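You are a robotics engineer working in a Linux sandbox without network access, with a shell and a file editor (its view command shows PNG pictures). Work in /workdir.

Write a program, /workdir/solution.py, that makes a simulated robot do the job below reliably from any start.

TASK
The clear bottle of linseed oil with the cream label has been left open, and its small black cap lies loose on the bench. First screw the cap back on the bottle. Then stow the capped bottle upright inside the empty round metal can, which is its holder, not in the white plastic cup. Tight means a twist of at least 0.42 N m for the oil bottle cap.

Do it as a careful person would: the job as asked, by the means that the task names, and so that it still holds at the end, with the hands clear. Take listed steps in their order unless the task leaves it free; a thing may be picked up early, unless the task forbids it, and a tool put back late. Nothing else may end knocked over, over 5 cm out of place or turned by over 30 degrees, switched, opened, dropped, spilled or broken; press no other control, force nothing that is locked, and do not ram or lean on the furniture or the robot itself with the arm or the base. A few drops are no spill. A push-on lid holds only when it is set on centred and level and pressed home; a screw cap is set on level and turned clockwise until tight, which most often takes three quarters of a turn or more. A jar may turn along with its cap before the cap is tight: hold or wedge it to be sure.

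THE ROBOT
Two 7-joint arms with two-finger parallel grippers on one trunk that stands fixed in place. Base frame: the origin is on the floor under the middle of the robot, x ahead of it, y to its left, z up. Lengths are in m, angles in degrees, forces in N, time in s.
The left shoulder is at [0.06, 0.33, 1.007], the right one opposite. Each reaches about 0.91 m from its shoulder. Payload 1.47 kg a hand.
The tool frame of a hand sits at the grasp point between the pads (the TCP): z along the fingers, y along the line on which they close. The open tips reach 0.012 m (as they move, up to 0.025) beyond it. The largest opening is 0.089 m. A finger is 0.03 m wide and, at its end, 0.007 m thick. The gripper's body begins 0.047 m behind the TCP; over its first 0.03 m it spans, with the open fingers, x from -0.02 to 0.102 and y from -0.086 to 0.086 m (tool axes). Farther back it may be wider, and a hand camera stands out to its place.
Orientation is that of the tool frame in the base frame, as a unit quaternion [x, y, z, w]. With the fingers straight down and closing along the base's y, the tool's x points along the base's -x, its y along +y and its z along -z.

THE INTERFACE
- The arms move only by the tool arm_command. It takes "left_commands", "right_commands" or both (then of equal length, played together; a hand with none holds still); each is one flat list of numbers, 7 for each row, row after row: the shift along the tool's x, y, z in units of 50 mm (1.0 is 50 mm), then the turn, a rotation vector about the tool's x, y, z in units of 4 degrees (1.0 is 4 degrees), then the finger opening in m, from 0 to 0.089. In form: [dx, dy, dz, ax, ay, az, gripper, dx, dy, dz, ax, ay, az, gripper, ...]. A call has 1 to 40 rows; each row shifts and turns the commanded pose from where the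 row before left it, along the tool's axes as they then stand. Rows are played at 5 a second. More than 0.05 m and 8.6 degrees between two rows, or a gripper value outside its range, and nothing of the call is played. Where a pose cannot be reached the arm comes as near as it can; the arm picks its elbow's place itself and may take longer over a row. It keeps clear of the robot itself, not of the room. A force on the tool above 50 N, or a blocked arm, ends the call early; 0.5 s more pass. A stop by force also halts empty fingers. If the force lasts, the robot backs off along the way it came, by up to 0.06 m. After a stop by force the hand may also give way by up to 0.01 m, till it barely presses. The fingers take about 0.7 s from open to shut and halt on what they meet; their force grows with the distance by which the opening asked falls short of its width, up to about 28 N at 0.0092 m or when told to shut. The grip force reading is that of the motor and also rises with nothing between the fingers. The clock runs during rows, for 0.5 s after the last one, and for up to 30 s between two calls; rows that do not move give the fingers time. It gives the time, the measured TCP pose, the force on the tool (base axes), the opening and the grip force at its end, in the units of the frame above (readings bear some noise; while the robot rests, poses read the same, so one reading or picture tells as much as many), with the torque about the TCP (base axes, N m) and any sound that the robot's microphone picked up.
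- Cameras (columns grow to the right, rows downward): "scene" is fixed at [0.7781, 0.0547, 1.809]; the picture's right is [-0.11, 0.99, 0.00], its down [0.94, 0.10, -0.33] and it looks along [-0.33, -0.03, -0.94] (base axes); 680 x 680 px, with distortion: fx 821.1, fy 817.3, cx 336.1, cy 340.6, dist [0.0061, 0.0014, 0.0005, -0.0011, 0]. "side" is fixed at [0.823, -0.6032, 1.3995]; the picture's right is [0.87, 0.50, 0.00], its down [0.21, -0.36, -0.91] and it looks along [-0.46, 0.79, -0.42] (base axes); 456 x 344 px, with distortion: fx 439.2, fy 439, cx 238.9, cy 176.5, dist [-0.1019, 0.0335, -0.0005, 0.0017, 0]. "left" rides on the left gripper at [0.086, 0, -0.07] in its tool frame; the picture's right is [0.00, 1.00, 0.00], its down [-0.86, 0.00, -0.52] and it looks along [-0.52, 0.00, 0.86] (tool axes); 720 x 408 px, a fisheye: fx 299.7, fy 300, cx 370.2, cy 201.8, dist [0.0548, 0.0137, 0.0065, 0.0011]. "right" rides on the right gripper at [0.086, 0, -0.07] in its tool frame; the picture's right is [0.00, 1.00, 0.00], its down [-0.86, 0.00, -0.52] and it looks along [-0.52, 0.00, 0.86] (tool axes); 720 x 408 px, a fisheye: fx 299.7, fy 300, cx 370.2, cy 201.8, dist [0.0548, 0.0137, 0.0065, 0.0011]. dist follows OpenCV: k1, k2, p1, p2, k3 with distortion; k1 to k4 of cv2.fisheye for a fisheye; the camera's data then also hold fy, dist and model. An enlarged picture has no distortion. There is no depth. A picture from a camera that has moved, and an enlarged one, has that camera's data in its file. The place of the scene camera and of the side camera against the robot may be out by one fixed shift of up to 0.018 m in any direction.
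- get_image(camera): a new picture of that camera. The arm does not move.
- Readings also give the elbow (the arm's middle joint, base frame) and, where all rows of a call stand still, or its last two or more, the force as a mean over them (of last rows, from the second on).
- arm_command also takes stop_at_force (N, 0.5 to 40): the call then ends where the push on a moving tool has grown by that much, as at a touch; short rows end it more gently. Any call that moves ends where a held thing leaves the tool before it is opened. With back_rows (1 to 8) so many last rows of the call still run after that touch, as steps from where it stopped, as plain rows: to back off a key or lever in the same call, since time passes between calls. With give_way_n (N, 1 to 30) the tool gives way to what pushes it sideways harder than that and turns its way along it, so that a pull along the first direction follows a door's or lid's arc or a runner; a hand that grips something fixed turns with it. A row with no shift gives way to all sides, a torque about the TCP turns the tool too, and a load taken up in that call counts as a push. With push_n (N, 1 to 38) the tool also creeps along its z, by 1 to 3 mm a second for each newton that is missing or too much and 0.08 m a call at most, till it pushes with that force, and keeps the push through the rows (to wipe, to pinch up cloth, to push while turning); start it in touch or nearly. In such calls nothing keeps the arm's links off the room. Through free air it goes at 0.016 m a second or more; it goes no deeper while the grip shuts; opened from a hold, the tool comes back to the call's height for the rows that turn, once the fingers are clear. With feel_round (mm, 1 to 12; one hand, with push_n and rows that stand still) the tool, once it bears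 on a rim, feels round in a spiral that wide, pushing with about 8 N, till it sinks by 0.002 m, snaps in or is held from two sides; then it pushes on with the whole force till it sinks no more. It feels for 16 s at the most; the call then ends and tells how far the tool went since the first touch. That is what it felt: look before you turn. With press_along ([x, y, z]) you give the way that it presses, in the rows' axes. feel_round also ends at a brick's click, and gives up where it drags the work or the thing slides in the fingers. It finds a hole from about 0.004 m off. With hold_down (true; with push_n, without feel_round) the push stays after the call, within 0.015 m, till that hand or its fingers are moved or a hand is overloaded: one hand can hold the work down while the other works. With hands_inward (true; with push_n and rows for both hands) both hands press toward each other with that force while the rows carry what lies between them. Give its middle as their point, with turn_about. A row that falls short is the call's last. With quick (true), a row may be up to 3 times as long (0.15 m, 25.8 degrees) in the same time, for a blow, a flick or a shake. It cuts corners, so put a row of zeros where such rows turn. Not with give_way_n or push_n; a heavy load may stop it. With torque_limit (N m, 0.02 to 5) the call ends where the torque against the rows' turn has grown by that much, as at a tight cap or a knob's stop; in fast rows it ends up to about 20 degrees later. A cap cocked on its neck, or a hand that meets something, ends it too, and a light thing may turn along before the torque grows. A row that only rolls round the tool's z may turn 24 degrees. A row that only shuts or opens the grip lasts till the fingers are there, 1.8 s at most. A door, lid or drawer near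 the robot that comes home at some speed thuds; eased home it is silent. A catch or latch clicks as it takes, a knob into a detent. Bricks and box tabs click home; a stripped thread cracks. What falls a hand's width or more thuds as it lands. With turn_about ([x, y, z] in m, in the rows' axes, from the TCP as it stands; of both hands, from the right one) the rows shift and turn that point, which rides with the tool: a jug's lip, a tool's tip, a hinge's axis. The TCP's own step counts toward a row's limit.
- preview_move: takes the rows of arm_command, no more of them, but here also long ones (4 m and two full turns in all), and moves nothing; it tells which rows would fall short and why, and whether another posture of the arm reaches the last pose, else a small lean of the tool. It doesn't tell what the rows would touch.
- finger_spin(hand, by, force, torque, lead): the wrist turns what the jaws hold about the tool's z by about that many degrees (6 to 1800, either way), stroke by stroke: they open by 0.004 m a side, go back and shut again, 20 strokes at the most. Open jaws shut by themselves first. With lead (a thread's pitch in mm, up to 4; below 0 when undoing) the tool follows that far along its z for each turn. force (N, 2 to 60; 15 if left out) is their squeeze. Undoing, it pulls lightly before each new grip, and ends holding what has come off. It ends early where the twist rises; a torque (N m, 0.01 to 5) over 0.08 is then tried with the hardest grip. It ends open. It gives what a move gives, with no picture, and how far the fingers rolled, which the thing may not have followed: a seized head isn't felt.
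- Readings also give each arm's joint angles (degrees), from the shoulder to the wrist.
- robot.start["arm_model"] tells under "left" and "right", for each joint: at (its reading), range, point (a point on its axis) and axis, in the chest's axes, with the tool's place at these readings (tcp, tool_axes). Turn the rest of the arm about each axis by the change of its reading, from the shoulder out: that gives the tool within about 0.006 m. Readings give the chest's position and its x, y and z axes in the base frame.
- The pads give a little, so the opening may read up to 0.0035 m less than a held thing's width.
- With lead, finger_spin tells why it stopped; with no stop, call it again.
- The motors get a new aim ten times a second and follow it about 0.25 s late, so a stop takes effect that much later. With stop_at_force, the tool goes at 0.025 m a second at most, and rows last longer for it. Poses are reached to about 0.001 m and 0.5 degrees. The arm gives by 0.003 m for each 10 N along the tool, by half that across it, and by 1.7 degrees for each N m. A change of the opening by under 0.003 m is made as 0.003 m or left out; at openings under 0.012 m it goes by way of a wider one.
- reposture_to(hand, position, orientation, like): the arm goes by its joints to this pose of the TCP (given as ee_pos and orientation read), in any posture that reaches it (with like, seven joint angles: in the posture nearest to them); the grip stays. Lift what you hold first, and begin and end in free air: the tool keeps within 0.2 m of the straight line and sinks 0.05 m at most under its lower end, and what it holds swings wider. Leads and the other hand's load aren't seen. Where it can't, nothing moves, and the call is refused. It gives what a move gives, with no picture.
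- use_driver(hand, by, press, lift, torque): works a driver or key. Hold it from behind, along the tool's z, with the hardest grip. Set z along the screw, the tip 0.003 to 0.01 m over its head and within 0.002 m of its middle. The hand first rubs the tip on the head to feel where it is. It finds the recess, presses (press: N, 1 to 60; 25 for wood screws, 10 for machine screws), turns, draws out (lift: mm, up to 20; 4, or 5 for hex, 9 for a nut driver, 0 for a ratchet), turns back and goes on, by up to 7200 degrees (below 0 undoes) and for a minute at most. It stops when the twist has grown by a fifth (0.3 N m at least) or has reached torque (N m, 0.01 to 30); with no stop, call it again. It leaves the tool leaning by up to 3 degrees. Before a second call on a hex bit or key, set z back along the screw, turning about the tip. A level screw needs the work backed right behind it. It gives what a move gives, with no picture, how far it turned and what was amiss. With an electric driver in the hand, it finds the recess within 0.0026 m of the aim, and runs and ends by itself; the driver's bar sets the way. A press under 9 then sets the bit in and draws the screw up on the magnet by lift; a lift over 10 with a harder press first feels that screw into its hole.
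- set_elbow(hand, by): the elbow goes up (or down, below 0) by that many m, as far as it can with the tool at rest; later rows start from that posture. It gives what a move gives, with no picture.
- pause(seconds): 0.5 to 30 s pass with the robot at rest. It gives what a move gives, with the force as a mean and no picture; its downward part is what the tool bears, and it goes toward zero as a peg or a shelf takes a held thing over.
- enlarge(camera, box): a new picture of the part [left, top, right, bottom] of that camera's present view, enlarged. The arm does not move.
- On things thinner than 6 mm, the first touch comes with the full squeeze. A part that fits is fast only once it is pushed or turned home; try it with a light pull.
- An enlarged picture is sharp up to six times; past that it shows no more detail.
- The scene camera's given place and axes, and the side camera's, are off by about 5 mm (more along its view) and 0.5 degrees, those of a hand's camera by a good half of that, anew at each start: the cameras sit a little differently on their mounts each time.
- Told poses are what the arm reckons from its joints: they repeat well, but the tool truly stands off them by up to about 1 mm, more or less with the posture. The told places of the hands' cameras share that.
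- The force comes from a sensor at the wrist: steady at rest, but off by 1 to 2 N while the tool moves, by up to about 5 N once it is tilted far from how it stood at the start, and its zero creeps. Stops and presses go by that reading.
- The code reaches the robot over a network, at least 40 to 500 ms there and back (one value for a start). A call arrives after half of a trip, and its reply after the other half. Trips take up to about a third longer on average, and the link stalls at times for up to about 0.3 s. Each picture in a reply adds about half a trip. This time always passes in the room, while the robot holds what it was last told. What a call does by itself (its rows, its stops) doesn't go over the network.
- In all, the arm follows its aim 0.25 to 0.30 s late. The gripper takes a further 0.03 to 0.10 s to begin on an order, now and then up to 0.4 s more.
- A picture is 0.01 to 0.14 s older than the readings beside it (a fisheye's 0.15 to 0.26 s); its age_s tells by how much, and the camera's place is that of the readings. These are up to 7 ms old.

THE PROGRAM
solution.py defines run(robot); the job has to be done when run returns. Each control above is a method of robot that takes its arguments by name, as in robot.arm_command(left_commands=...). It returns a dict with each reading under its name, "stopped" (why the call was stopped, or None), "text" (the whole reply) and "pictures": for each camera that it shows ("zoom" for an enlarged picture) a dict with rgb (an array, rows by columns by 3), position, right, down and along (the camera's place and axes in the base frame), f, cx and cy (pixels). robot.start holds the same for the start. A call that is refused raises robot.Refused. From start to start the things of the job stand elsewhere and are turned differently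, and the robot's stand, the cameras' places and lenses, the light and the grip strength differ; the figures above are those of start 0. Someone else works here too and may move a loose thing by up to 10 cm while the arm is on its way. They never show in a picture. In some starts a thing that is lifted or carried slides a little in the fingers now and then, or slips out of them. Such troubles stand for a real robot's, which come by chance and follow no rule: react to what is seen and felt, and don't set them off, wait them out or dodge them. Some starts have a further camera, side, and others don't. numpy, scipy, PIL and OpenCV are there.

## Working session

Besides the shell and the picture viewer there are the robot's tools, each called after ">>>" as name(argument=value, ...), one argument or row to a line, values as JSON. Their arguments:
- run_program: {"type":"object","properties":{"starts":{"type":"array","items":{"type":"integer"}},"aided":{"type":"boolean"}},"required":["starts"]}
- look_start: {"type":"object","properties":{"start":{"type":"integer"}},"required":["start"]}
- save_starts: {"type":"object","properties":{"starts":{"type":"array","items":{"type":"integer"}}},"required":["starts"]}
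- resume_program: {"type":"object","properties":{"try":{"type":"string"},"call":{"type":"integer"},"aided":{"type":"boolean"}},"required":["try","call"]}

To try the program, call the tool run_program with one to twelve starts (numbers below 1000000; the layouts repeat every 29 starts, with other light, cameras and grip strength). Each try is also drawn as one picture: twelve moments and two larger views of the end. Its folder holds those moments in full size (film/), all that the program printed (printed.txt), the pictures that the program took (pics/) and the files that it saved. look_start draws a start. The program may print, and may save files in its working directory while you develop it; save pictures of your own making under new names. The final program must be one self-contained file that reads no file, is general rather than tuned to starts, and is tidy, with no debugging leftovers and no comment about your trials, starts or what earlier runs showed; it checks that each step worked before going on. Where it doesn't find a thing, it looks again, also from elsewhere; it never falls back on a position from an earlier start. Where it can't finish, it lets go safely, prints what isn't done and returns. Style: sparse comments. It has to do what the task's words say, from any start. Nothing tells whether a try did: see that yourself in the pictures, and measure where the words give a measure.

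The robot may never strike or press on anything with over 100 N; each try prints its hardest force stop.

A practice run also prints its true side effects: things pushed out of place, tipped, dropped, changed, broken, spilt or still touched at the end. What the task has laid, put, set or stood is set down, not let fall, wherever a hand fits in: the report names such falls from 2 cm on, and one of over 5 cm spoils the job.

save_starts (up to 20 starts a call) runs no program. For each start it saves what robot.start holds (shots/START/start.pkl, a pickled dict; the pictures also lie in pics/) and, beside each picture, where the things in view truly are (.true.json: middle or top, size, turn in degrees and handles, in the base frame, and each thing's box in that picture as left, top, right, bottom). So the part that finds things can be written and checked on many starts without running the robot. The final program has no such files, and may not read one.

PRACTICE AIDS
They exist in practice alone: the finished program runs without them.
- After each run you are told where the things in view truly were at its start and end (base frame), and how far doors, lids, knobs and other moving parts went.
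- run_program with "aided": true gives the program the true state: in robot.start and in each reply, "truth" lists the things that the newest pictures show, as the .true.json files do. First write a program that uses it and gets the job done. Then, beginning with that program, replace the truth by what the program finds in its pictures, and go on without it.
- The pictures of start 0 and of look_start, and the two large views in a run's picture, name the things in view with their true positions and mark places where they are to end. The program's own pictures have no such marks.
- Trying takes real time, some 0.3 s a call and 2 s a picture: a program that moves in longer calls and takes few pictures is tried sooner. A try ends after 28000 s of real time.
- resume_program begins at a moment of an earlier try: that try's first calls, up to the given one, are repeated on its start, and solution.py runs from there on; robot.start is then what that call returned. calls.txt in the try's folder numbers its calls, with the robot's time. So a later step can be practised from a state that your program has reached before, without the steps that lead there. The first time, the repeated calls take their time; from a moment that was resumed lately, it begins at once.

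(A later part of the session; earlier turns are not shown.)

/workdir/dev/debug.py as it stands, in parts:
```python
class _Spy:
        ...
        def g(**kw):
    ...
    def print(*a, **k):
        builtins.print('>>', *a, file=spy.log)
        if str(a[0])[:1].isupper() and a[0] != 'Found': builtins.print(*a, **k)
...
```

View /tmp/m.png

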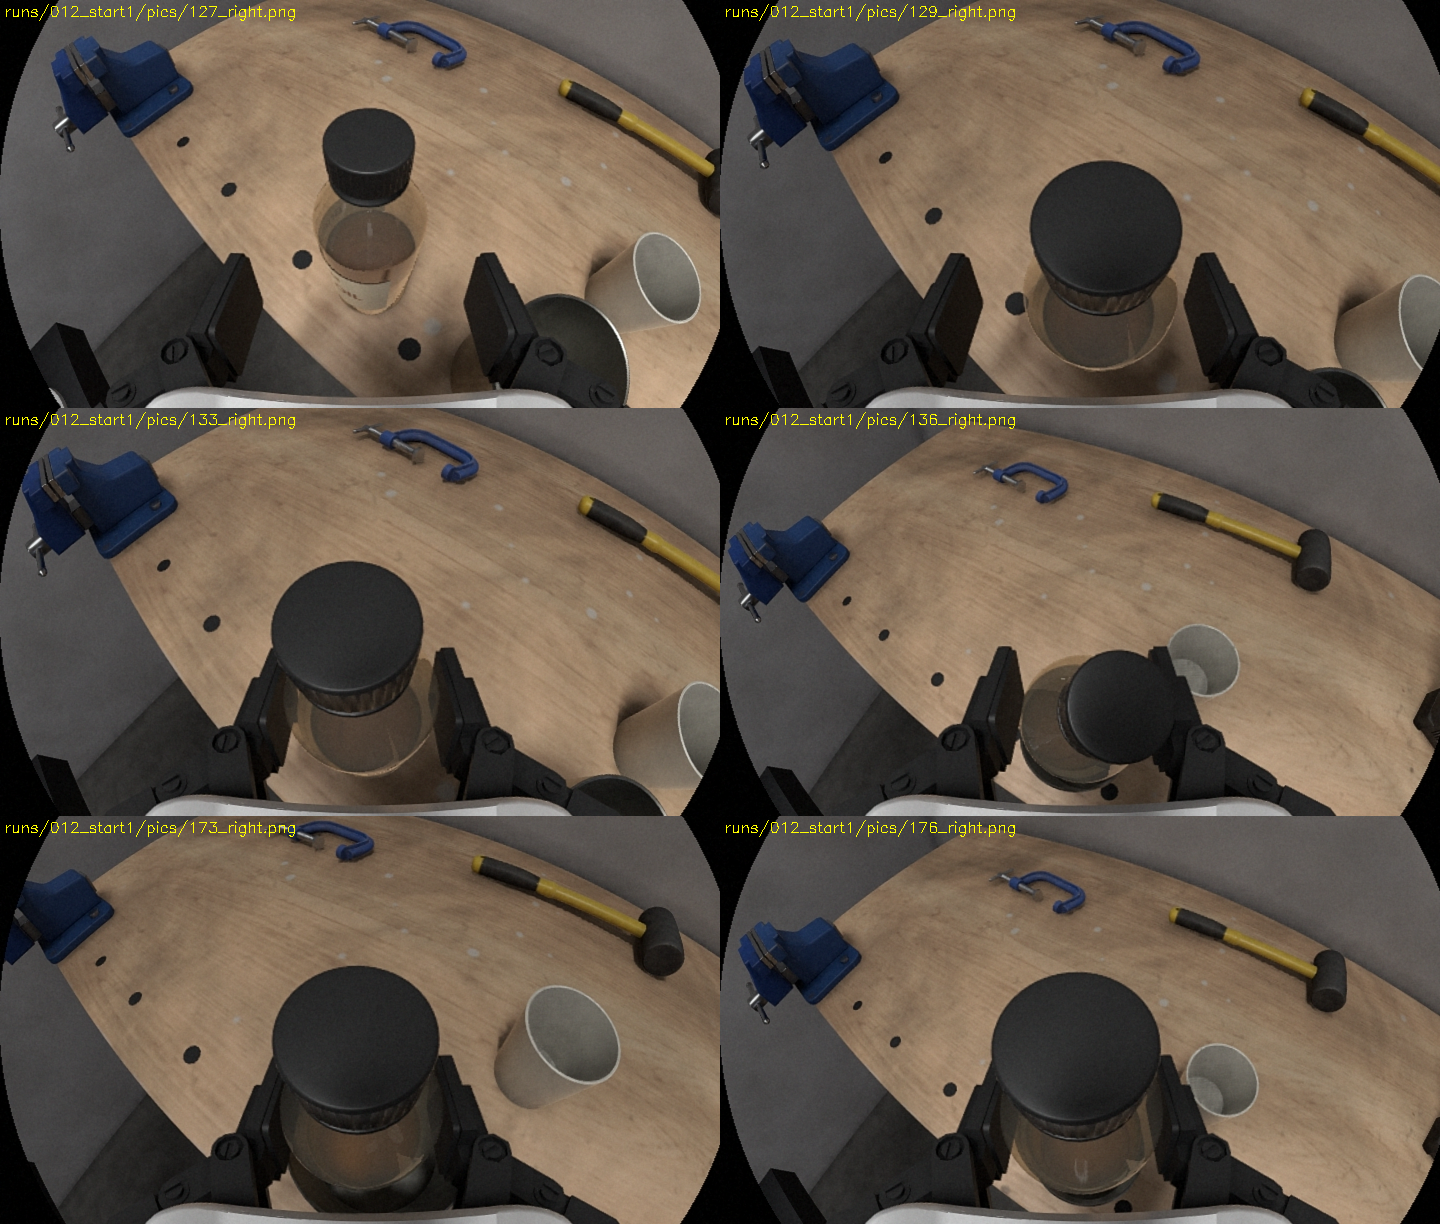

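View /workdir/runs/012_start1/film.png

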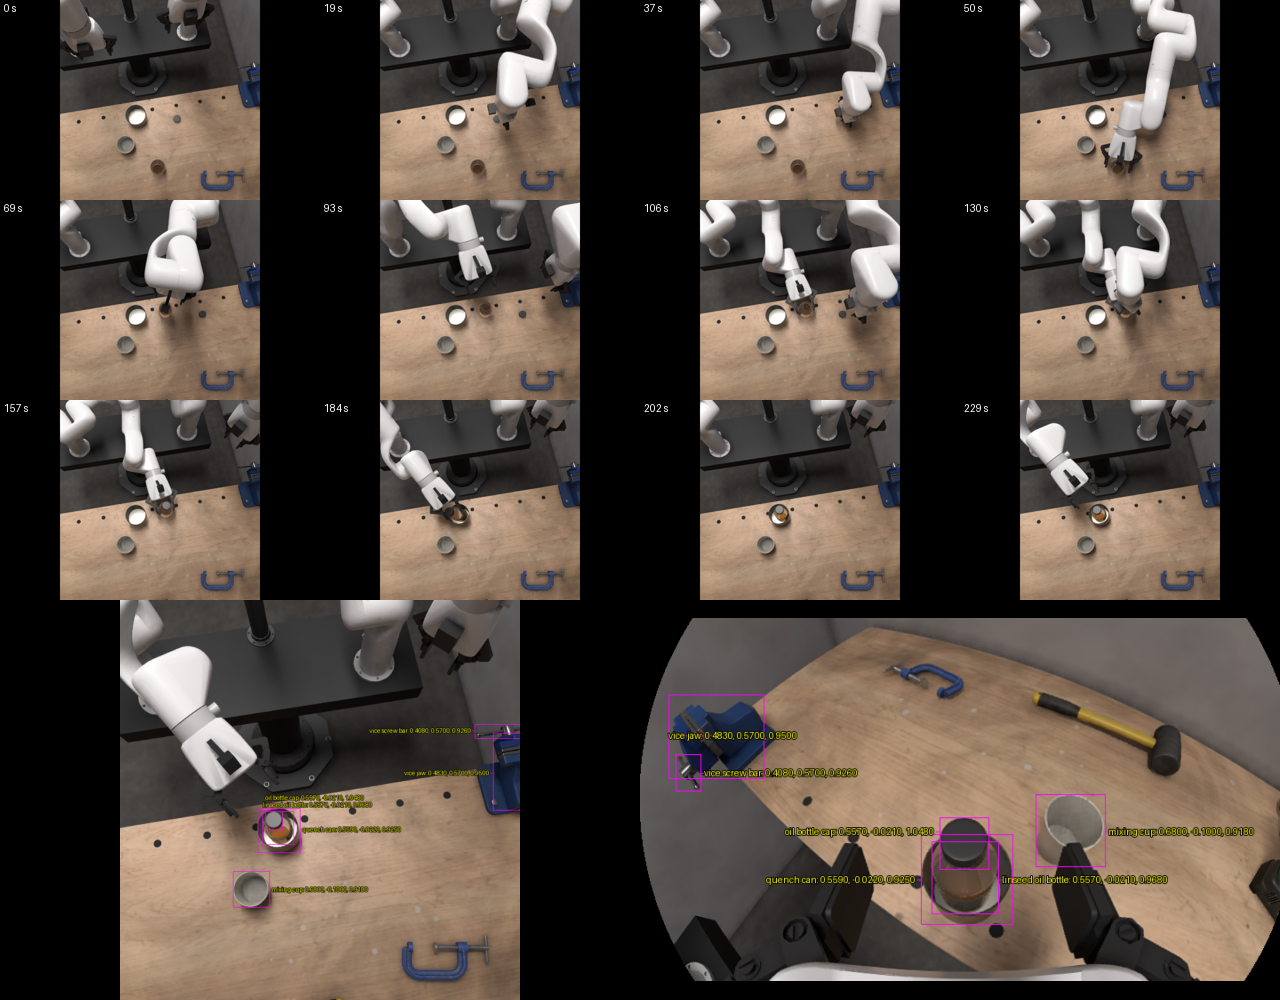

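>>> run_program(
  starts=[2,3,4,5,6,7,8,9,10,11,12,13],
  aided=true,
)

```text
start 2: the program ran to its end; ended at 211 s after 130 calls; force stops 0; side effects: none; picture: runs/013_start2/film.png
truly, at the start (base frame, m): linseed oil bottle middle [0.72, 0.071, 0.964], turned -157.0 degrees; quench can middle [0.493, -0.062, 0.925], turned 32.0 degrees; oil bottle cap middle [0.55, 0.2, 0.888], turned 180.0 degrees
truly, at the end (base frame, m): linseed oil bottle middle [0.493, -0.063, 0.968], turned 176.0 degrees; quench can middle [0.493, -0.062, 0.925], turned 32.0 degrees; oil bottle cap middle [0.493, -0.063, 1.048], turned -54.0 degrees; mixing cup middle [0.63, -0.05, 0.918], turned 180.0 degrees; vice jaw middle [0.433, 0.62, 0.95], slid to -0.0 (shut 0.0, open 0.08); vice screw bar middle [0.358, 0.62, 0.926], turned to 0.0 degrees (shut 0.0, open 200.0)
truly, parts that move: vice jaw slides from 0 (shut) to 80 (open) mm: -0 at the start, -0 to -0 on the way, -0 at the end; vice screw bar turns from 0 (shut) to 200 (open) degrees: 0 at the start, 0 to 0 on the way, 0 at the end
Setback: stopped in row 5 (right hand): the held thing left the tool; the commanded pose is now the measured one
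Done: the cap is tight and the bottle stands in the can.

start 3: the program ran to its end; ended at 159 s after 108 calls; force stops 0; side effects: none; picture: runs/013_start3/film.png
truly, at the start (base frame, m): linseed oil bottle middle [0.774, 0.171, 0.964], turned -15.0 degrees; quench can middle [0.651, -0.257, 0.925], turned -21.0 degrees; oil bottle cap middle [0.55, 0.2, 0.888], turned -180.0 degrees
truly, at the end (base frame, m): linseed oil bottle middle [0.65, -0.257, 0.968], turned -82.0 degrees; quench can middle [0.651, -0.257, 0.925], turned -21.0 degrees; oil bottle cap middle [0.65, -0.257, 1.048], turned -92.0 degrees; cordless drill middle [0.722, -0.496, 0.991], turned -120.0 degrees; mixing cup middle [0.63, -0.05, 0.918], turned -180.0 degrees; rubber mallet middle [0.91, -0.05, 0.909], turned -90.0 degrees; vice jaw middle [0.433, 0.62, 0.95], slid to -0.0 (shut 0.0, open 0.08); vice screw bar middle [0.358, 0.62, 0.926], turned to 0.0 degrees (shut 0.0, open 200.0)
truly, parts that move: vice jaw slides from 0 (shut) to 80 (open) mm: -0 at the start, -0 to -0 on the way, -0 at the end; vice screw bar turns from 0 (shut) to 200 (open) degrees: 0 at the start, 0 to 0 on the way, 0 at the end
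Done: the cap is tight and the bottle stands in the can.

start 4: the program ran to its end; ended at 246 s after 154 calls; force stops 0; side effects: none; picture: runs/013_start4/film.png
truly, at the start (base frame, m): linseed oil bottle middle [0.776, 0.147, 0.964], turned 5.0 degrees; quench can middle [0.522, -0.245, 0.925], turned 112.0 degrees; vice jaw middle [0.483, 0.62, 0.95], slid to -0.0 (shut 0.0, open 0.08); vice screw bar middle [0.408, 0.62, 0.926], turned to 0.0 degrees (shut 0.0, open 200.0); mixing cup middle [0.68, -0.05, 0.918], turned 180.0 degrees
truly, at the end (base frame, m): linseed oil bottle middle [0.524, -0.247, 0.968], turned -5.0 degrees; quench can middle [0.522, -0.245, 0.925], turned 112.0 degrees; oil bottle cap middle [0.524, -0.247, 1.048], turned -43.0 degrees; mixing cup middle [0.68, -0.05, 0.918], turned 180.0 degrees; cordless drill middle [0.772, -0.496, 0.991], turned -120.0 degrees; vice screw bar middle [0.408, 0.62, 0.926], turned to 0.0 degrees (shut 0.0, open 200.0); vice jaw middle [0.483, 0.62, 0.95], slid to -0.0 (shut 0.0, open 0.08)
truly, parts that move: vice jaw slides from 0 (shut) to 80 (open) mm: -0 at the start, -0 to -0 on the way, -0 at the end; vice screw bar turns from 0 (shut) to 200 (open) degrees: 0 at the start, 0 to 0 on the way, 0 at the end; left side bench drawer slides from 0 (shut) to 385 (open) mm: 0 at the start, 0 to 0 on the way, 0 at the end
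Setback: stopped in row 6 (right hand): the held thing left the tool; the commanded pose is now the measured one
Setback: stopped in row 4 (right hand): the held thing left the tool; the commanded pose is now the measured one
Done: the cap is tight and the bottle stands in the can.

start 5: the program ran to its end; ended at 191 s after 137 calls; force stops 0; side effects: none; picture: runs/013_start5/film.png
truly, at the start (base frame, m): linseed oil bottle middle [0.677, 0.184, 0.964], turned 100.0 degrees; quench can middle [0.498, -0.286, 0.925], turned 28.0 degrees; vice jaw middle [0.433, 0.62, 0.95], slid to -0.0 (shut 0.0, open 0.08); vice screw bar middle [0.358, 0.62, 0.926], turned to 0.0 degrees (shut 0.0, open 200.0); mixing cup middle [0.63, -0.05, 0.918], turned 180.0 degrees
truly, at the end (base frame, m): linseed oil bottle middle [0.499, -0.292, 0.968], turned 58.0 degrees; quench can middle [0.498, -0.286, 0.925], turned 28.0 degrees; oil bottle cap middle [0.499, -0.292, 1.048], turned -71.0 degrees; cordless drill middle [0.722, -0.496, 0.991], turned -120.0 degrees; mixing cup middle [0.63, -0.05, 0.918], turned 180.0 degrees; vice jaw middle [0.433, 0.62, 0.95], slid to -0.0 (shut 0.0, open 0.08); vice screw bar middle [0.358, 0.62, 0.926], turned to 0.0 degrees (shut 0.0, open 200.0)
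truly, parts that move: vice jaw slides from 0 (shut) to 80 (open) mm: -0 at the start, -0 to -0 on the way, -0 at the end; vice screw bar turns from 0 (shut) to 200 (open) degrees: 0 at the start, 0 to 0 on the way, 0 at the end
Setback: stopped in row 5 (right hand): the held thing left the tool; the commanded pose is now the measured one
Done: the cap is tight and the bottle stands in the can.

start 6: the program ran to its end; ended at 211 s after 133 calls; force stops 0; side effects: none; picture: runs/013_start6/film.png
truly, at the start (base frame, m): linseed oil bottle middle [0.61, 0.112, 0.964], turned -13.0 degrees; quench can middle [0.512, -0.332, 0.925], turned 31.0 degrees; oil bottle cap middle [0.55, 0.2, 0.888], turned -180.0 degrees
truly, at the end (base frame, m): linseed oil bottle middle [0.512, -0.332, 0.968], turned -112.0 degrees; quench can middle [0.512, -0.332, 0.925], turned 31.0 degrees; oil bottle cap middle [0.512, -0.332, 1.048], turned -138.0 degrees; cordless drill middle [0.722, -0.496, 0.991], turned -120.0 degrees; mixing cup middle [0.63, -0.05, 0.918], turned -180.0 degrees; vice jaw middle [0.433, 0.62, 0.95], slid to -0.0 (shut 0.0, open 0.08); vice screw bar middle [0.358, 0.62, 0.926], turned to 0.0 degrees (shut 0.0, open 200.0)
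truly, parts that move: vice jaw slides from 0 (shut) to 80 (open) mm: -0 at the start, -0 to -0 on the way, -0 at the end; vice screw bar turns from 0 (shut) to 200 (open) degrees: 0 at the start, 0 to 0 on the way, 0 at the end; left side bench drawer slides from 0 (shut) to 385 (open) mm: 0 at the start, 0 to 0 on the way, 0 at the end
Setback: stopped in row 5 (right hand): the held thing left the tool; the commanded pose is now the measured one
Done: the cap is tight and the bottle stands in the can.

start 7: the program ran to its end; ended at 313 s after 185 calls; force stops 0; side effects: none; picture: runs/013_start7/film.png
truly, at the start (base frame, m): linseed oil bottle middle [0.706, 0.043, 0.964], turned 126.0 degrees; quench can middle [0.757, -0.247, 0.925], turned -62.0 degrees; oil bottle cap middle [0.55, 0.2, 0.888], turned 180.0 degrees; mixing cup middle [0.63, -0.05, 0.918], turned 180.0 degrees
truly, at the end (base frame, m): linseed oil bottle middle [0.53, 0.043, 0.964], turned 119.0 degrees; quench can middle [0.757, -0.247, 0.925], turned -62.0 degrees; oil bottle cap middle [0.53, 0.043, 1.044], turned -49.0 degrees; mixing cup middle [0.63, -0.05, 0.918], turned 180.0 degrees; vice jaw middle [0.433, 0.62, 0.95], slid to -0.0 (shut 0.0, open 0.08); vice screw bar middle [0.358, 0.62, 0.926], turned to 0.0 degrees (shut 0.0, open 200.0)
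truly, parts that move: vice jaw slides from 0 (shut) to 80 (open) mm: -0 at the start, -0 to -0 on the way, -0 at the end; vice screw bar turns from 0 (shut) to 200 (open) degrees: 0 at the start, 0 to 0 on the way, 0 at the end
Setback: the bottle is not where it was
Setback: the bottle is not where it was
Setback: the bottle is not where it was
Setback: the bottle is not where it was
Setback: the bottle is not where it was
Setback: the bottle is not where it was
Not done: the bottle is not in the can.

start 8: the program ran to its end; ended at 170 s after 111 calls; force stops 0; side effects: none; picture: runs/013_start8/film.png
truly, at the start (base frame, m): linseed oil bottle middle [0.723, 0.221, 0.964], turned -62.0 degrees; quench can middle [0.571, -0.312, 0.925], turned 84.0 degrees; oil bottle cap middle [0.55, 0.25, 0.888], turned -180.0 degrees
truly, at the end (base frame, m): linseed oil bottle middle [0.568, -0.313, 0.968], turned -158.0 degrees; quench can middle [0.571, -0.312, 0.925], turned 84.0 degrees; oil bottle cap middle [0.568, -0.313, 1.048], turned -109.0 degrees; cordless drill middle [0.722, -0.446, 0.991], turned -120.0 degrees; mixing cup middle [0.63, 0.0, 0.918], turned -180.0 degrees; vice jaw middle [0.433, 0.67, 0.95], slid to -0.0 (shut 0.0, open 0.08); vice screw bar middle [0.358, 0.67, 0.926], turned to 0.0 degrees (shut 0.0, open 200.0)
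truly, parts that move: vice jaw slides from 0 (shut) to 80 (open) mm: -0 at the start, -0 to -0 on the way, -0 at the end; vice screw bar turns from 0 (shut) to 200 (open) degrees: 0 at the start, 0 to 0 on the way, 0 at the end
Done: the cap is tight and the bottle stands in the can.

start 9: the program ran to its end; ended at 190 s after 121 calls; force stops 0; side effects: none; picture: runs/013_start9/film.png
truly, at the start (base frame, m): linseed oil bottle middle [0.643, 0.055, 0.964], turned -134.0 degrees; quench can middle [0.641, -0.256, 0.925], turned -53.0 degrees; mixing cup middle [0.63, -0.05, 0.918], turned -180.0 degrees; oil bottle cap middle [0.55, 0.2, 0.888], turned -180.0 degrees
truly, at the end (base frame, m): linseed oil bottle middle [0.641, -0.252, 0.968], turned -174.0 degrees; quench can middle [0.641, -0.256, 0.925], turned -54.0 degrees; oil bottle cap middle [0.641, -0.252, 1.048], turned -81.0 degrees; cordless drill middle [0.722, -0.496, 0.991], turned -120.0 degrees; mixing cup middle [0.63, -0.05, 0.918], turned -180.0 degrees; rubber mallet middle [0.91, -0.05, 0.909], turned -90.0 degrees; vice jaw middle [0.433, 0.62, 0.95], slid to -0.0 (shut 0.0, open 0.08); vice screw bar middle [0.358, 0.62, 0.926], turned to 0.0 degrees (shut 0.0, open 200.0)
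truly, parts that move: vice jaw slides from 0 (shut) to 80 (open) mm: -0 at the start, -0 to -0 on the way, -0 at the end; vice screw bar turns from 0 (shut) to 200 (open) degrees: 0 at the start, 0 to 0 on the way, 0 at the end
Setback: the bottle is not where it was
Done: the cap is tight and the bottle stands in the can.

start 10: the program ran to its end; ended at 196 s after 127 calls; force stops 0; side effects: none; picture: runs/013_start10/film.png
truly, at the start (base frame, m): linseed oil bottle middle [0.717, 0.189, 0.964], turned -54.0 degrees; quench can middle [0.582, -0.247, 0.925], turned -46.0 degrees; mixing cup middle [0.63, 0.0, 0.918], turned 180.0 degrees; oil bottle cap middle [0.55, 0.25, 0.888], turned 180.0 degrees
truly, at the end (base frame, m): linseed oil bottle middle [0.578, -0.252, 0.968], turned -139.0 degrees; quench can middle [0.582, -0.247, 0.925], turned -46.0 degrees; oil bottle cap middle [0.578, -0.252, 1.048], turned -99.0 degrees; cordless drill middle [0.722, -0.446, 0.991], turned -120.0 degrees; mixing cup middle [0.63, 0.0, 0.918], turned 180.0 degrees; vice jaw middle [0.433, 0.67, 0.95], slid to -0.0 (shut 0.0, open 0.08); vice screw bar middle [0.358, 0.67, 0.926], turned to 0.0 degrees (shut 0.0, open 200.0)
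truly, parts that move: vice jaw slides from 0 (shut) to 80 (open) mm: -0 at the start, -0 to -0 on the way, -0 at the end; vice screw bar turns from 0 (shut) to 200 (open) degrees: 0 at the start, 0 to 0 on the way, 0 at the end
Setback: the bottle is not where it was
Done: the cap is tight and the bottle stands in the can.

start 11: the program ran to its end; ended at 168 s after 104 calls; force stops 0; side effects: none; picture: runs/013_start11/film.png
truly, at the start (base frame, m): linseed oil bottle middle [0.595, 0.048, 0.964], turned 73.0 degrees; quench can middle [0.507, -0.448, 0.925], turned 36.0 degrees; vice jaw middle [0.433, 0.57, 0.95], slid to -0.0 (shut 0.0, open 0.08); vice screw bar middle [0.358, 0.57, 0.926], turned to 0.0 degrees (shut 0.0, open 200.0)
truly, at the end (base frame, m): linseed oil bottle middle [0.502, -0.448, 0.968], turned -20.0 degrees; quench can middle [0.507, -0.448, 0.925], turned 36.0 degrees; oil bottle cap middle [0.502, -0.448, 1.048], turned -157.0 degrees; cordless drill middle [0.722, -0.546, 0.991], turned -120.0 degrees; vice jaw middle [0.433, 0.57, 0.95], slid to -0.0 (shut 0.0, open 0.08); vice screw bar middle [0.358, 0.57, 0.926], turned to 0.0 degrees (shut 0.0, open 200.0); mixing cup middle [0.63, -0.1, 0.918], turned 180.0 degrees
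truly, parts that move: vice jaw slides from 0 (shut) to 80 (open) mm: -0 at the start, -0 to -0 on the way, -0 at the end; vice screw bar turns from 0 (shut) to 200 (open) degrees: 0 at the start, 0 to 0 on the way, 0 at the end
Done: the cap is tight and the bottle stands in the can.

start 12: the program ran to its end; ended at 302 s after 185 calls; force stops 0; side effects: none; picture: runs/013_start12/film.png
truly, at the start (base frame, m): linseed oil bottle middle [0.694, 0.097, 0.964], turned -52.0 degrees; quench can middle [0.54, -0.21, 0.925], turned -136.0 degrees; oil bottle cap middle [0.55, 0.25, 0.888], turned 180.0 degrees; mixing cup middle [0.63, 0.0, 0.918], turned 180.0 degrees
truly, at the end (base frame, m): linseed oil bottle middle [0.525, 0.078, 0.964], turned -90.0 degrees; quench can middle [0.54, -0.21, 0.925], turned -136.0 degrees; oil bottle cap middle [0.525, 0.078, 1.044], turned -52.0 degrees; mixing cup middle [0.63, 0.0, 0.918], turned 180.0 degrees; vice jaw middle [0.433, 0.67, 0.95], slid to -0.0 (shut 0.0, open 0.08); vice screw bar middle [0.358, 0.67, 0.926], turned to 0.0 degrees (shut 0.0, open 200.0)
truly, parts that move: vice jaw slides from 0 (shut) to 80 (open) mm: -0 at the start, -0 to -0 on the way, -0 at the end; vice screw bar turns from 0 (shut) to 200 (open) degrees: 0 at the start, 0 to 0 on the way, 0 at the end
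Setback: the bottle is not where it was
Setback: the bottle is not where it was
Setback: the bottle is not where it was
Setback: the bottle is not where it was
Setback: the bottle is not where it was
Setback: the bottle is not where it was
Not done: the bottle is not in the can.

start 13: the program ran to its end; ended at 440 s after 368 calls; force stops 5, the hardest at 71 N; side effects: none; picture: runs/013_start13/film.png
truly, at the start (base frame, m): linseed oil bottle middle [0.743, 0.102, 0.964], turned 68.0 degrees; quench can middle [0.599, -0.411, 0.925], turned -15.0 degrees; oil bottle cap middle [0.6, 0.2, 0.888], turned 180.0 degrees
truly, at the end (base frame, m): linseed oil bottle middle [0.577, 0.042, 0.964], turned 59.0 degrees; quench can middle [0.599, -0.411, 0.925], turned -15.0 degrees; oil bottle cap middle [0.577, 0.042, 1.046], turned -137.0 degrees; vice screw bar middle [0.408, 0.62, 0.926], turned to 0.0 degrees (shut 0.0, open 200.0); vice jaw middle [0.483, 0.62, 0.95], slid to -0.0 (shut 0.0, open 0.08)
truly, parts that move: vice screw bar turns from 0 (shut) to 200 (open) degrees: 0 at the start, 0 to 0 on the way, 0 at the end; vice jaw slides from 0 (shut) to 80 (open) mm: -0 at the start, -0 to -0 on the way, -0 at the end; left side bench drawer slides from 0 (shut) to 385 (open) mm: 0 at the start, 0 to 0 on the way, 0 at the end
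Setback: the cap did not meet the neck
Setback: stopped in row 5 (left hand): the force on the tool passed its limit at 59 N (the readings are from after the stop) (hand on the other arm); the commanded pose is now the measured one
Setback: the cap is not to be seen
Setback: the cap is not to be seen
Setback: the cap is not to be seen
Setback: the cap is not to be seen
Not done: the cap is not tight and the bottle is not in the can.
```

```bash
cd /workdir; for s in 2 4 5 6; do echo "=== $s"; grep -B9 -A8 "^>> Setback" runs/013_start$s/log.txt | cut -c1-330 | sed 's/; the commanded pose[^#]*//'; done
```

```text
=== 2
91 look<check<reach_bottle<stow right
   find right r0.017 h0.172 -> ([0.5307, 0.0592], [0.983, 0.958, 0.0])
92 set_grip<clasp_bottle<stow  t156.0 r [0.5268,0.0583,0.9922] F[-0.3,0.3,0.5] w0.066 g0.9 q[-69,-32,99,135,-25,-28,52]  #bottle[0.532,0.057,0.964]^1 #cap[0.532,0.058,1.044]^1
93 set_grip<clasp_bottle<stow  t157.9 r [0.5268,0.0586,0.9926] F[-0.7,-0.6,2.5] w0.0593 g28.0 q[-69,-33,99,135,-25,-28,52]  #bottle[0.531,0.061,0.964]^1 #cap[0.53,0.062,1.044]^1
94 look<stow right
   find right r0.017 h0.172 -> ([0.529, 0.0651], [0.989, 0.903, 0.0])
   find right r0.045 h0.090 -> ([0.4928, -0.0627], [0.99, 1.0, 0.0])
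>> right mount [ 4.7  0.5 -0.9] [ 0.4927721  -0.06271371]
95 move<stow  t160.1 r [0.5269,0.0593,1.0737] F[-0.6,1.0,0.3] w0.0317 g27.9 q[-51,-19,83,131,-30,-13,47] stopped in row 5 (right hand): the held thing left the tool#bottle[0.531,0.062,0.964]^0 #cap[0.531,0.062,1.044]^0
>> Setback: stopped in row 5 (right hand): the held thing left the tool
96 rest<let_go  
97 set_grip<withdraw<let_go  t162.5 l [0.34,0.3302,1.2101] F[-0.2,-0.2,0.4] w0.0497 g0.1 q[-2,-30,1,104,1,106,134] 
98 rest<let_go  
99 lower<let_go  t164.9 r [0.5274,0.0593,1.074] F[-0.8,0.7,0.2] w0.0312 g28.2 q[-51,-19,83,131,-30,-13,47] stopped in row 2 (right hand): the force on the tool changed by as much as was asked
100 set_grip<withdraw<let_go  t166.5 r [0.5272,0.0594,1.0739] F[-0.6,0.7,0.1] w0.0883 g0.1 q[-51,-19,83,131,-30,-13,47] 
101 move<withdraw<let_go  t168.1 r [0.4882,0.0377,1.0967] F[-0.7,0.9,0.1] w0.0883 g0.1 q[-19,-20,52,138,-32,-9,47] 
102 move<withdraw<let_go  t169.0 r [0.4879,0.0382,1.1142] F[-0.7,0.5,0.0] w0.0883 g0.2 q[-11,-19,45,136,-31,-6,45] 
103 travel<park<survey  t170.0 l [0.34,0.3301,1.2101] F[-0.3,-0.1,0.3] w0.0497 g0.1 q[-2,-30,1,104,1,106,134] 
=== 4
90 look<check<reach_bottle<stow right
   find right r0.017 h0.172 -> ([0.5775, 0.0465], [0.992, 0.986, 0.014])
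91 set_grip<clasp_bottle<stow  t150.8 r [0.5735,0.0464,0.9933] F[0.1,0.1,-0.1] w0.0656 g0.0 q[10,17,33,130,21,-30,-24] 
92 set_grip<clasp_bottle<stow  t152.2 r [0.5738,0.046,0.9938] F[0.4,-0.4,2.6] w0.0576 g27.3 q[10,17,33,130,20,-30,-23]  #bottle[0.576,0.048,0.964]^0 #cap[0.576,0.048,1.044]^0
93 look<stow right
   find right r0.017 h0.172 -> ([0.5768, 0.0479], [0.991, 0.861, 0.014])
   find right r0.045 h0.090 -> ([0.523, -0.2463], [1.0, 0.931, 0.0])
>> right mount [-0.2 -0.8 -0. ] [ 0.52302834 -0.24632757]
94 move<stow  t154.7 r [0.5742,0.0447,1.0925] F[0.7,-0.1,0.0] w0.0 g22.6 q[21,4,22,124,35,-13,-32] stopped in row 6 (right hand): the held thing left the tool#bottle[0.586,0.056,0.964]^0 #cap[0.586,0.056,1.044]^0
>> Setback: stopped in row 6 (right hand): the held thing left the tool
95 rest<let_go  
96 set_grip<withdraw<let_go  t157.2 l [0.3401,0.3301,1.21] F[0.1,-0.1,0.1] w0.0496 g0.1 q[-3,-30,2,104,1,106,134] 
97 rest<let_go  
98 set_grip<withdraw<let_go  t160.2 r [0.5741,0.0449,1.0928] F[0.3,0.2,0.0] w0.0887 g0.0 q[18,4,24,124,33,-13,-31] 
99 move<withdraw<let_go  t161.8 r [0.5383,0.0176,1.1142] F[0.3,-0.1,0.1] w0.0887 g0.0 q[34,-7,6,133,22,-10,-19] 
100 move<withdraw<let_go  t162.9 r [0.538,0.0189,1.115] F[0.3,0.2,-0.1] w0.0887 g0.0 q[34,-6,6,133,22,-10,-19] 
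101 travel<park<survey  t163.9 l [0.3401,0.33,1.21] F[0.0,-0.2,0.2] w0.0496 g0.2 q[-3,-30,2,104,1,106,134] 
102 travel<park<survey  t168.8 r [0.3391,-0.3291,1.2104] F[0.3,0.3,-0.1] w0.0887 g0.0 q[76,-47,-34,101,-27,118,-122] 
--
115 look<check<reach_bottle<stow right
   find right r0.017 h0.172 -> ([0.5876, 0.0564], [1.004, 0.986, 0.014])
116 set_grip<clasp_bottle<stow  t185.4 r [0.5847,0.0537,0.9933] F[0.1,0.2,0.1] w0.0656 g0.0 q[38,17,-3,128,-2,-28,2] 
117 set_grip<clasp_bottle<stow  t186.8 r [0.5843,0.0538,0.9935] F[-0.2,0.2,-0.2] w0.0576 g27.8 q[38,17,-3,128,-2,-28,2]  #bottle[0.587,0.056,0.964]^0 #cap[0.587,0.056,1.044]^0
118 look<stow right
   find right r0.017 h0.172 -> ([0.5881, 0.0561], [1.003, 0.875, 0.0])
   find right r0.045 h0.090 -> ([0.5238, -0.2453], [0.993, 0.917, 0.0])
>> right mount [-0.6 -0.8  0.1] [ 0.52377445 -0.2453263 ]
119 move<stow  t188.9 r [0.5841,0.0541,1.0595] F[0.1,0.4,0.1] w0.0328 g28.0 q[38,9,-2,126,-2,-17,2] stopped in row 4 (right hand): the held thing left the tool#bottle[0.587,0.057,0.964]^0 #cap[0.587,0.057,1.044]^0
>> Setback: stopped in row 4 (right hand): the held thing left the tool
120 rest<let_go  
121 set_grip<withdraw<let_go  t191.4 l [0.3401,0.3301,1.21] F[-0.1,-0.2,0.2] w0.0496 g0.0 q[-3,-30,2,104,1,106,134] 
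122 rest<let_go  
123 lower<let_go  t194.1 r [0.584,0.0537,1.0593] F[0.4,0.5,0.5] w0.0328 g27.4 q[38,9,-2,126,-2,-18,2] stopped in row 3 (right hand): the force on the tool changed by as much as was asked
124 set_grip<withdraw<let_go  t195.7 r [0.5838,0.0538,1.0598] F[0.2,0.2,-0.1] w0.0887 g0.0 q[38,9,-2,126,-2,-17,2] 
125 move<withdraw<let_go  t197.3 r [0.5484,0.0276,1.0818] F[0.2,0.2,-0.3] w0.0887 g0.0 q[38,-1,-2,134,-1,-15,1] 
126 move<withdraw<let_go  t198.6 r [0.5484,0.0276,1.1155] F[0.3,0.2,-0.1] w0.0887 g0.1 q[38,-4,-2,131,-2,-10,1] 
127 travel<park<survey  t199.6 l [0.3401,0.3301,1.21] F[-0.1,-0.2,0.2] w0.0496 g0.1 q[-3,-30,2,104,1,106,134] 
=== 5
97 look<check<reach_bottle<stow right
   find right r0.017 h0.172 -> ([0.526, 0.0446], [0.937, 0.944, 0.056])
98 set_grip<clasp_bottle<stow  t140.7 r [0.5214,0.0423,0.9932] F[-0.1,0.5,-0.5] w0.066 g0.0 q[54,8,-16,140,-4,-32,5] 
99 set_grip<clasp_bottle<stow  t142.7 r [0.5211,0.0426,0.9933] F[-0.2,0.7,2.4] w0.0592 g28.0 q[54,9,-16,140,-4,-32,5] 
100 look<stow right
   find right r0.017 h0.172 -> ([0.526, 0.0444], [0.928, 0.903, 0.0])
   find right r0.045 h0.090 -> ([0.5021, -0.2873], [1.003, 1.0, 0.0])
>> right mount [-1.7  0.3 -4.7] [ 0.50210623 -0.2872782 ]
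101 move<stow  t144.4 r [0.5211,0.0426,1.0759] F[0.0,0.3,-0.1] w0.0 g21.7 q[55,-3,-14,137,7,-17,-6] stopped in row 5 (right hand): the held thing left the tool#bottle[0.522,0.044,0.964]^0 #cap[0.522,0.044,1.044]^0
>> Setback: stopped in row 5 (right hand): the held thing left the tool
102 rest<let_go  
103 set_grip<withdraw<let_go  t146.5 l [0.3403,0.3305,1.2103] F[0.5,-0.2,0.2] w0.0503 g0.0 q[-3,-30,1,104,1,106,134] 
104 rest<let_go  
105 set_grip<withdraw<let_go  t149.4 r [0.5212,0.0427,1.0761] F[0.1,0.4,-0.8] w0.0884 g0.1 q[55,-3,-14,136,7,-16,-7]  #bottle[0.521,0.044,0.964]^0 #cap[0.521,0.044,1.044]^0
106 move<withdraw<let_go  t150.8 r [0.486,0.0143,1.0983] F[0.2,0.4,-0.8] w0.0884 g0.0 q[44,-14,-1,143,19,-13,-16] 
107 move<withdraw<let_go  t151.6 r [0.4863,0.015,1.1142] F[0.0,0.3,-1.0] w0.0884 g0.0 q[40,-15,3,141,19,-10,-16] 
108 travel<park<survey  t152.4 l [0.3403,0.3305,1.2103] F[0.5,-0.6,0.1] w0.0503 g0.1 q[-3,-30,1,104,1,106,134] 
109 travel<park<survey  t157.0 r [0.3391,-0.3296,1.2087] F[-0.3,-0.4,-0.1] w0.0884 g0.1 q[78,-49,-34,102,-29,118,-120] 
=== 6
94 look<check<reach_bottle<stow right
   find right r0.017 h0.172 -> ([0.5193, 0.0465], [1.034, 0.958, 0.0])
95 set_grip<clasp_bottle<stow  t154.1 r [0.5157,0.0452,0.992] F[1.9,-2.2,-2.7] w0.066 g0.1 q[30,8,11,141,6,-32,-5] 
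96 set_grip<clasp_bottle<stow  t156.0 r [0.5158,0.0447,0.9927] F[1.7,-2.8,-0.2] w0.0592 g28.1 q[30,8,11,141,6,-32,-5]  #bottle[0.518,0.046,0.964]^1 #cap[0.517,0.048,1.044]^1
97 look<stow right
   find right r0.017 h0.172 -> ([0.5176, 0.0507], [1.062, 0.889, 0.0])
   find right r0.045 h0.090 -> ([0.5127, -0.3348], [0.995, 0.986, 0.0])
>> right mount [3.3 0.7 3. ] [ 0.51267514 -0.33479773]
98 move<stow  t157.9 r [0.5155,0.0454,1.0647] F[1.6,-2.2,-2.8] w0.0332 g27.5 q[30,-2,12,138,7,-18,-6] stopped in row 5 (right hand): the held thing left the tool#bottle[0.517,0.05,0.965]^2 #cap[0.519,0.048,1.045]^2
>> Setback: stopped in row 5 (right hand): the held thing left the tool
99 rest<let_go   #cap[0.519,0.048,1.044]^2
100 set_grip<withdraw<let_go  t160.1 l [0.34,0.3297,1.21] F[-0.4,0.2,-0.1] w0.0496 g0.0 q[-3,-30,2,104,1,106,134] 
101 rest<let_go  
102 lower<let_go  t162.6 r [0.5158,0.0455,1.0641] F[1.5,-2.2,-2.7] w0.0332 g27.9 q[29,-2,12,138,8,-18,-6] stopped in row 3 (right hand): the force on the tool changed by as much as was asked#cap[0.519,0.049,1.044]^2
103 set_grip<withdraw<let_go  t164.1 r [0.5153,0.0448,1.0643] F[1.7,-2.3,-2.7] w0.0888 g0.1 q[29,-2,12,138,7,-18,-5]  #bottle[0.515,0.051,0.964]^0 #cap[0.515,0.051,1.044]^0
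104 move<withdraw<let_go  t165.6 r [0.4804,0.0177,1.0873] F[1.6,-2.0,-2.6] w0.0888 g0.1 q[34,-13,6,145,0,-14,2] 
105 move<withdraw<let_go  t166.7 r [0.4812,0.0168,1.1152] F[1.8,-2.4,-2.4] w0.0888 g0.0 q[35,-16,4,142,-1,-9,2] 
106 travel<park<survey  t167.6 l [0.34,0.3296,1.21] F[-0.1,0.1,0.0] w0.0496 g0.0 q[-3,-30,2,104,1,106,134] 
```

```bash
cd /workdir && cat > dev/slides.py <<'E'
import sys,re,numpy as np
for d in sys.argv[1:]:
    pos={}; out=[]
    for l in open(d+'/log.txt'):
        for k,v,t in re.findall(r'#(\w+)\[([^\]]*)\]\^(\w+)',l):
            pos[k]=(np.array(eval(v)),t)
        m=re.match(r'(\d+) (\S+)\s+t(\S+) ([lr]) \[([^\]]*)\] F\[([^\]]*)\] w(\S+) g(\S+)',l)
        if m and float(m[8])>15 and ('carry' in m[2] or 'seat' in m[2] or 'stow' in m[2] or 'set_grip' in m[2] or 'lift' in m[2]) and 'hold_bottle' not in m[2]:
            k='cap' if 'cap' in m[2] else 'bottle'
            if k not in pos: continue
            o=pos[k][0]-np.array(eval(m[5]))
            if 'set_grip' in m[2]: out.append(f"\n   {m[4]} {k}:")
            out.append(f"{m[1]}({np.hypot(*o[:2])*1000:.0f},{o[2]*1000:.0f},^{pos[k][1]},w{float(m[7])*1000:.1f})")
    print(d,' '.join(out))
E
python3 dev/slides.py runs/012_start{0,1} runs/013_start{2..13}
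```

```text
runs/012_start0 
   l bottle: 20(6,-16,^0,w59.2) 21(6,-17,^0,w59.2) 22(6,-17,^0,w59.2) 23(6,-16,^0,w59.2) 24(6,-16,^0,w59.2) 
   l cap: 57(1,-19,^0,w33.6) 58(1,-19,^0,w33.6) 59(1,-19,^0,w33.6) 63(1,-19,^0,w33.6) 64(1,-19,^0,w33.6) 65(0,-18,^0,w33.6) 
   r bottle: 93(6,-28,^0,w59.7) 95(6,-29,^0,w59.7) 96(6,-28,^0,w59.7) 98(6,-28,^0,w59.7)
runs/012_start1 
   l cap: 17(2,-21,^0,w33.5) 18(2,-22,^0,w33.5) 19(2,-22,^0,w33.5) 20(2,-21,^0,w33.5) 21(2,-21,^0,w33.5) 
   l bottle: 35(4,-17,^0,w58.4) 36(4,-17,^0,w58.4) 37(15,-26,^0,w58.0) 38(16,-25,^0,w58.0) 39(16,-25,^0,w58.0) 
   l cap: 74(1,-18,^0,w33.5) 75(1,-18,^0,w33.5) 76(1,-18,^0,w33.5) 80(0,-19,^0,w33.5) 81(0,-18,^0,w33.5) 82(1,-18,^0,w33.1) 
   r bottle: 110(7,-30,^2,w60.1) 112(7,-30,^1,w60.1) 113(9,-57,^15,w54.9) 115(9,-57,^14,w54.9) 
   r bottle: 147(4,-26,^0,w58.4) 149(3,-26,^1,w57.6) 150(3,-26,^1,w57.6) 152(3,-26,^1,w57.6)
runs/013_start2 
   l bottle: 20(11,-17,^0,w57.6) 21(12,-17,^0,w57.6) 22(11,-17,^0,w57.6) 23(12,-18,^0,w57.6) 24(11,-17,^0,w57.6) 
   l cap: 57(2,-19,^0,w33.6) 58(3,-20,^0,w33.6) 59(2,-19,^0,w33.6) 63(2,-19,^0,w33.6) 64(3,-19,^0,w33.6) 65(2,-19,^0,w33.1) 
   r bottle: 93(5,-29,^1,w59.3) 95(5,-110,^0,w31.7) 
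   r bottle: 119(5,-28,^0,w58.1) 121(5,-28,^0,w58.1) 122(5,-27,^0,w58.1) 124(5,-28,^0,w57.6)
runs/013_start3 
   l bottle: 22(7,-17,^0,w59.1) 23(7,-16,^0,w59.1) 24(6,-16,^0,w59.1) 25(7,-16,^0,w59.1) 26(5,-17,^1,w58.8) 
   l cap: 61(1,-18,^0,w33.3) 62(1,-18,^0,w33.3) 63(1,-18,^0,w33.3) 67(1,-18,^0,w33.3) 68(1,-18,^0,w33.3) 69(1,-18,^0,w33.3) 
   r bottle: 97(1,-29,^1,w59.6) 99(1,-29,^1,w59.6) 100(1,-28,^1,w59.6) 102(1,-29,^1,w59.6)
runs/013_start4 
   l bottle: 19(6,-16,^0,w58.5) 20(6,-16,^0,w58.5) 21(6,-17,^0,w58.5) 22(6,-15,^0,w58.5) 23(5,-16,^0,w58.5) 
   l cap: 56(1,-18,^0,w33.7) 57(2,-17,^0,w33.7) 58(1,-18,^0,w33.7) 62(1,-18,^0,w33.7) 63(1,-17,^0,w33.7) 64(1,-17,^0,w33.7) 
   r bottle: 92(3,-30,^0,w57.6) 94(16,-129,^0,w0.0) 
   r bottle: 117(3,-30,^0,w57.6) 119(4,-96,^0,w32.8) 
   r bottle: 143(2,-29,^0,w57.6) 145(2,-29,^0,w57.6) 146(1,-32,^2,w57.6) 148(1,-32,^2,w57.6)
runs/013_start5 
   l bottle: 23(7,-16,^0,w58.8) 24(7,-16,^0,w58.8) 25(6,-16,^1,w58.5) 26(6,-16,^1,w58.5) 27(6,-16,^1,w58.5) 
   l cap: 62(1,-19,^0,w33.3) 63(1,-19,^0,w33.3) 64(1,-19,^0,w33.3) 68(1,-19,^0,w33.3) 69(1,-19,^0,w33.3) 70(1,-18,^0,w33.3) 
   r bottle: 99(2,-29,^0,w59.2) 101(2,-112,^0,w0.0) 
   r bottle: 126(1,-29,^0,w58.8) 128(0,-29,^1,w58.1) 129(1,-30,^1,w58.1) 131(0,-30,^0,w58.1)
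runs/013_start6 
   l bottle: 22(2,-14,^1,w59.2) 23(2,-14,^1,w59.2) 24(7,-23,^1,w58.4) 25(7,-22,^1,w58.4) 26(7,-22,^0,w58.4) 
   l cap: 61(1,-19,^0,w33.2) 62(2,-19,^0,w33.2) 63(1,-18,^1,w33.2) 67(1,-19,^1,w33.2) 68(2,-19,^1,w33.2) 69(1,-18,^0,w33.2) 
   r bottle: 96(3,-29,^1,w59.2) 98(5,-100,^2,w33.2) 
   r bottle: 122(4,-29,^0,w58.0) 124(4,-28,^0,w58.0) 125(3,-29,^0,w58.0) 127(3,-29,^0,w58.0)
runs/013_start7 
   l bottle: 18(7,-16,^0,w59.6) 19(8,-16,^0,w59.6) 20(8,-17,^0,w59.6) 21(8,-16,^0,w59.6) 22(8,-16,^0,w59.6) 
   l cap: 55(1,-18,^0,w33.2) 56(1,-18,^0,w33.2) 57(2,-18,^0,w33.2) 61(2,-18,^0,w33.2) 62(1,-18,^0,w33.2) 63(2,-17,^0,w33.2)
runs/013_start8 
   l bottle: 24(0,-17,^0,w58.8) 26(1,-27,^0,w58.8) 27(1,-27,^0,w58.8) 28(1,-27,^0,w58.8) 
   l cap: 63(2,-18,^0,w33.6) 64(2,-18,^0,w33.6) 65(2,-18,^0,w33.6) 69(2,-18,^0,w33.6) 70(2,-18,^0,w33.6) 71(2,-18,^0,w33.6) 
   r bottle: 100(1,-28,^0,w58.4) 102(1,-27,^0,w58.4) 103(2,-28,^1,w58.4) 105(1,-28,^1,w58.4)
runs/013_start9 
   l bottle: 20(5,-16,^0,w59.2) 21(5,-16,^0,w59.2) 22(5,-16,^0,w59.2) 23(5,-17,^0,w59.2) 24(5,-17,^0,w59.2) 
   l cap: 57(1,-19,^0,w33.2) 58(0,-19,^0,w33.2) 59(1,-19,^0,w33.2) 63(0,-19,^0,w33.2) 64(0,-18,^0,w33.2) 
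   r bottle: 110(4,-30,^0,w59.6) 112(5,-31,^0,w59.6) 113(5,-30,^0,w59.6) 115(5,-30,^0,w59.6)
runs/013_start10 
   l bottle: 22(4,-14,^0,w58.0) 23(5,-15,^0,w58.0) 24(4,-14,^0,w58.0) 25(4,-14,^0,w58.0) 26(5,-14,^0,w58.0) 
   l cap: 61(1,-19,^0,w33.6) 62(1,-19,^0,w33.6) 63(2,-19,^0,w33.6) 67(1,-19,^0,w33.6) 68(1,-19,^0,w33.6) 69(1,-19,^0,w33.6) 
   r bottle: 116(4,-29,^2,w58.4) 118(4,-30,^2,w58.4) 119(4,-30,^2,w58.4) 121(4,-29,^2,w58.4)
runs/013_start11 
   l bottle: 20(4,-17,^0,w57.9) 21(4,-16,^0,w57.9) 22(4,-16,^0,w57.9) 23(4,-16,^0,w57.9) 24(4,-16,^0,w57.9) 
   l cap: 57(0,-19,^0,w33.6) 58(1,-18,^0,w33.6) 59(1,-19,^0,w33.6) 63(1,-18,^0,w33.6) 64(1,-19,^0,w33.6) 
   r bottle: 93(2,-30,^0,w59.7) 95(2,-29,^0,w59.7) 96(1,-28,^0,w59.7) 98(0,-28,^0,w59.7)
runs/013_start12 
   l bottle: 18(3,-16,^0,w58.1) 19(3,-17,^0,w58.1) 20(3,-16,^0,w58.1) 21(3,-17,^0,w58.1) 22(3,-16,^0,w58.1) 
   l cap: 57(1,-19,^0,w33.7) 58(1,-19,^0,w33.7) 59(1,-19,^0,w33.7) 63(1,-19,^0,w33.7) 64(1,-19,^0,w33.7) 65(2,-19,^0,w33.7)
runs/013_start13 
   l bottle: 22(9,-17,^0,w59.7) 23(9,-17,^0,w59.7) 24(9,-17,^0,w59.7) 25(9,-17,^0,w59.7) 26(9,-17,^0,w59.7) 
   l cap: 59(2,-18,^0,w33.6) 60(2,-18,^0,w33.6) 61(2,-17,^0,w33.1) 65(1,-16,^0,w33.1) 66(2,-13,^0,w32.8)
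```

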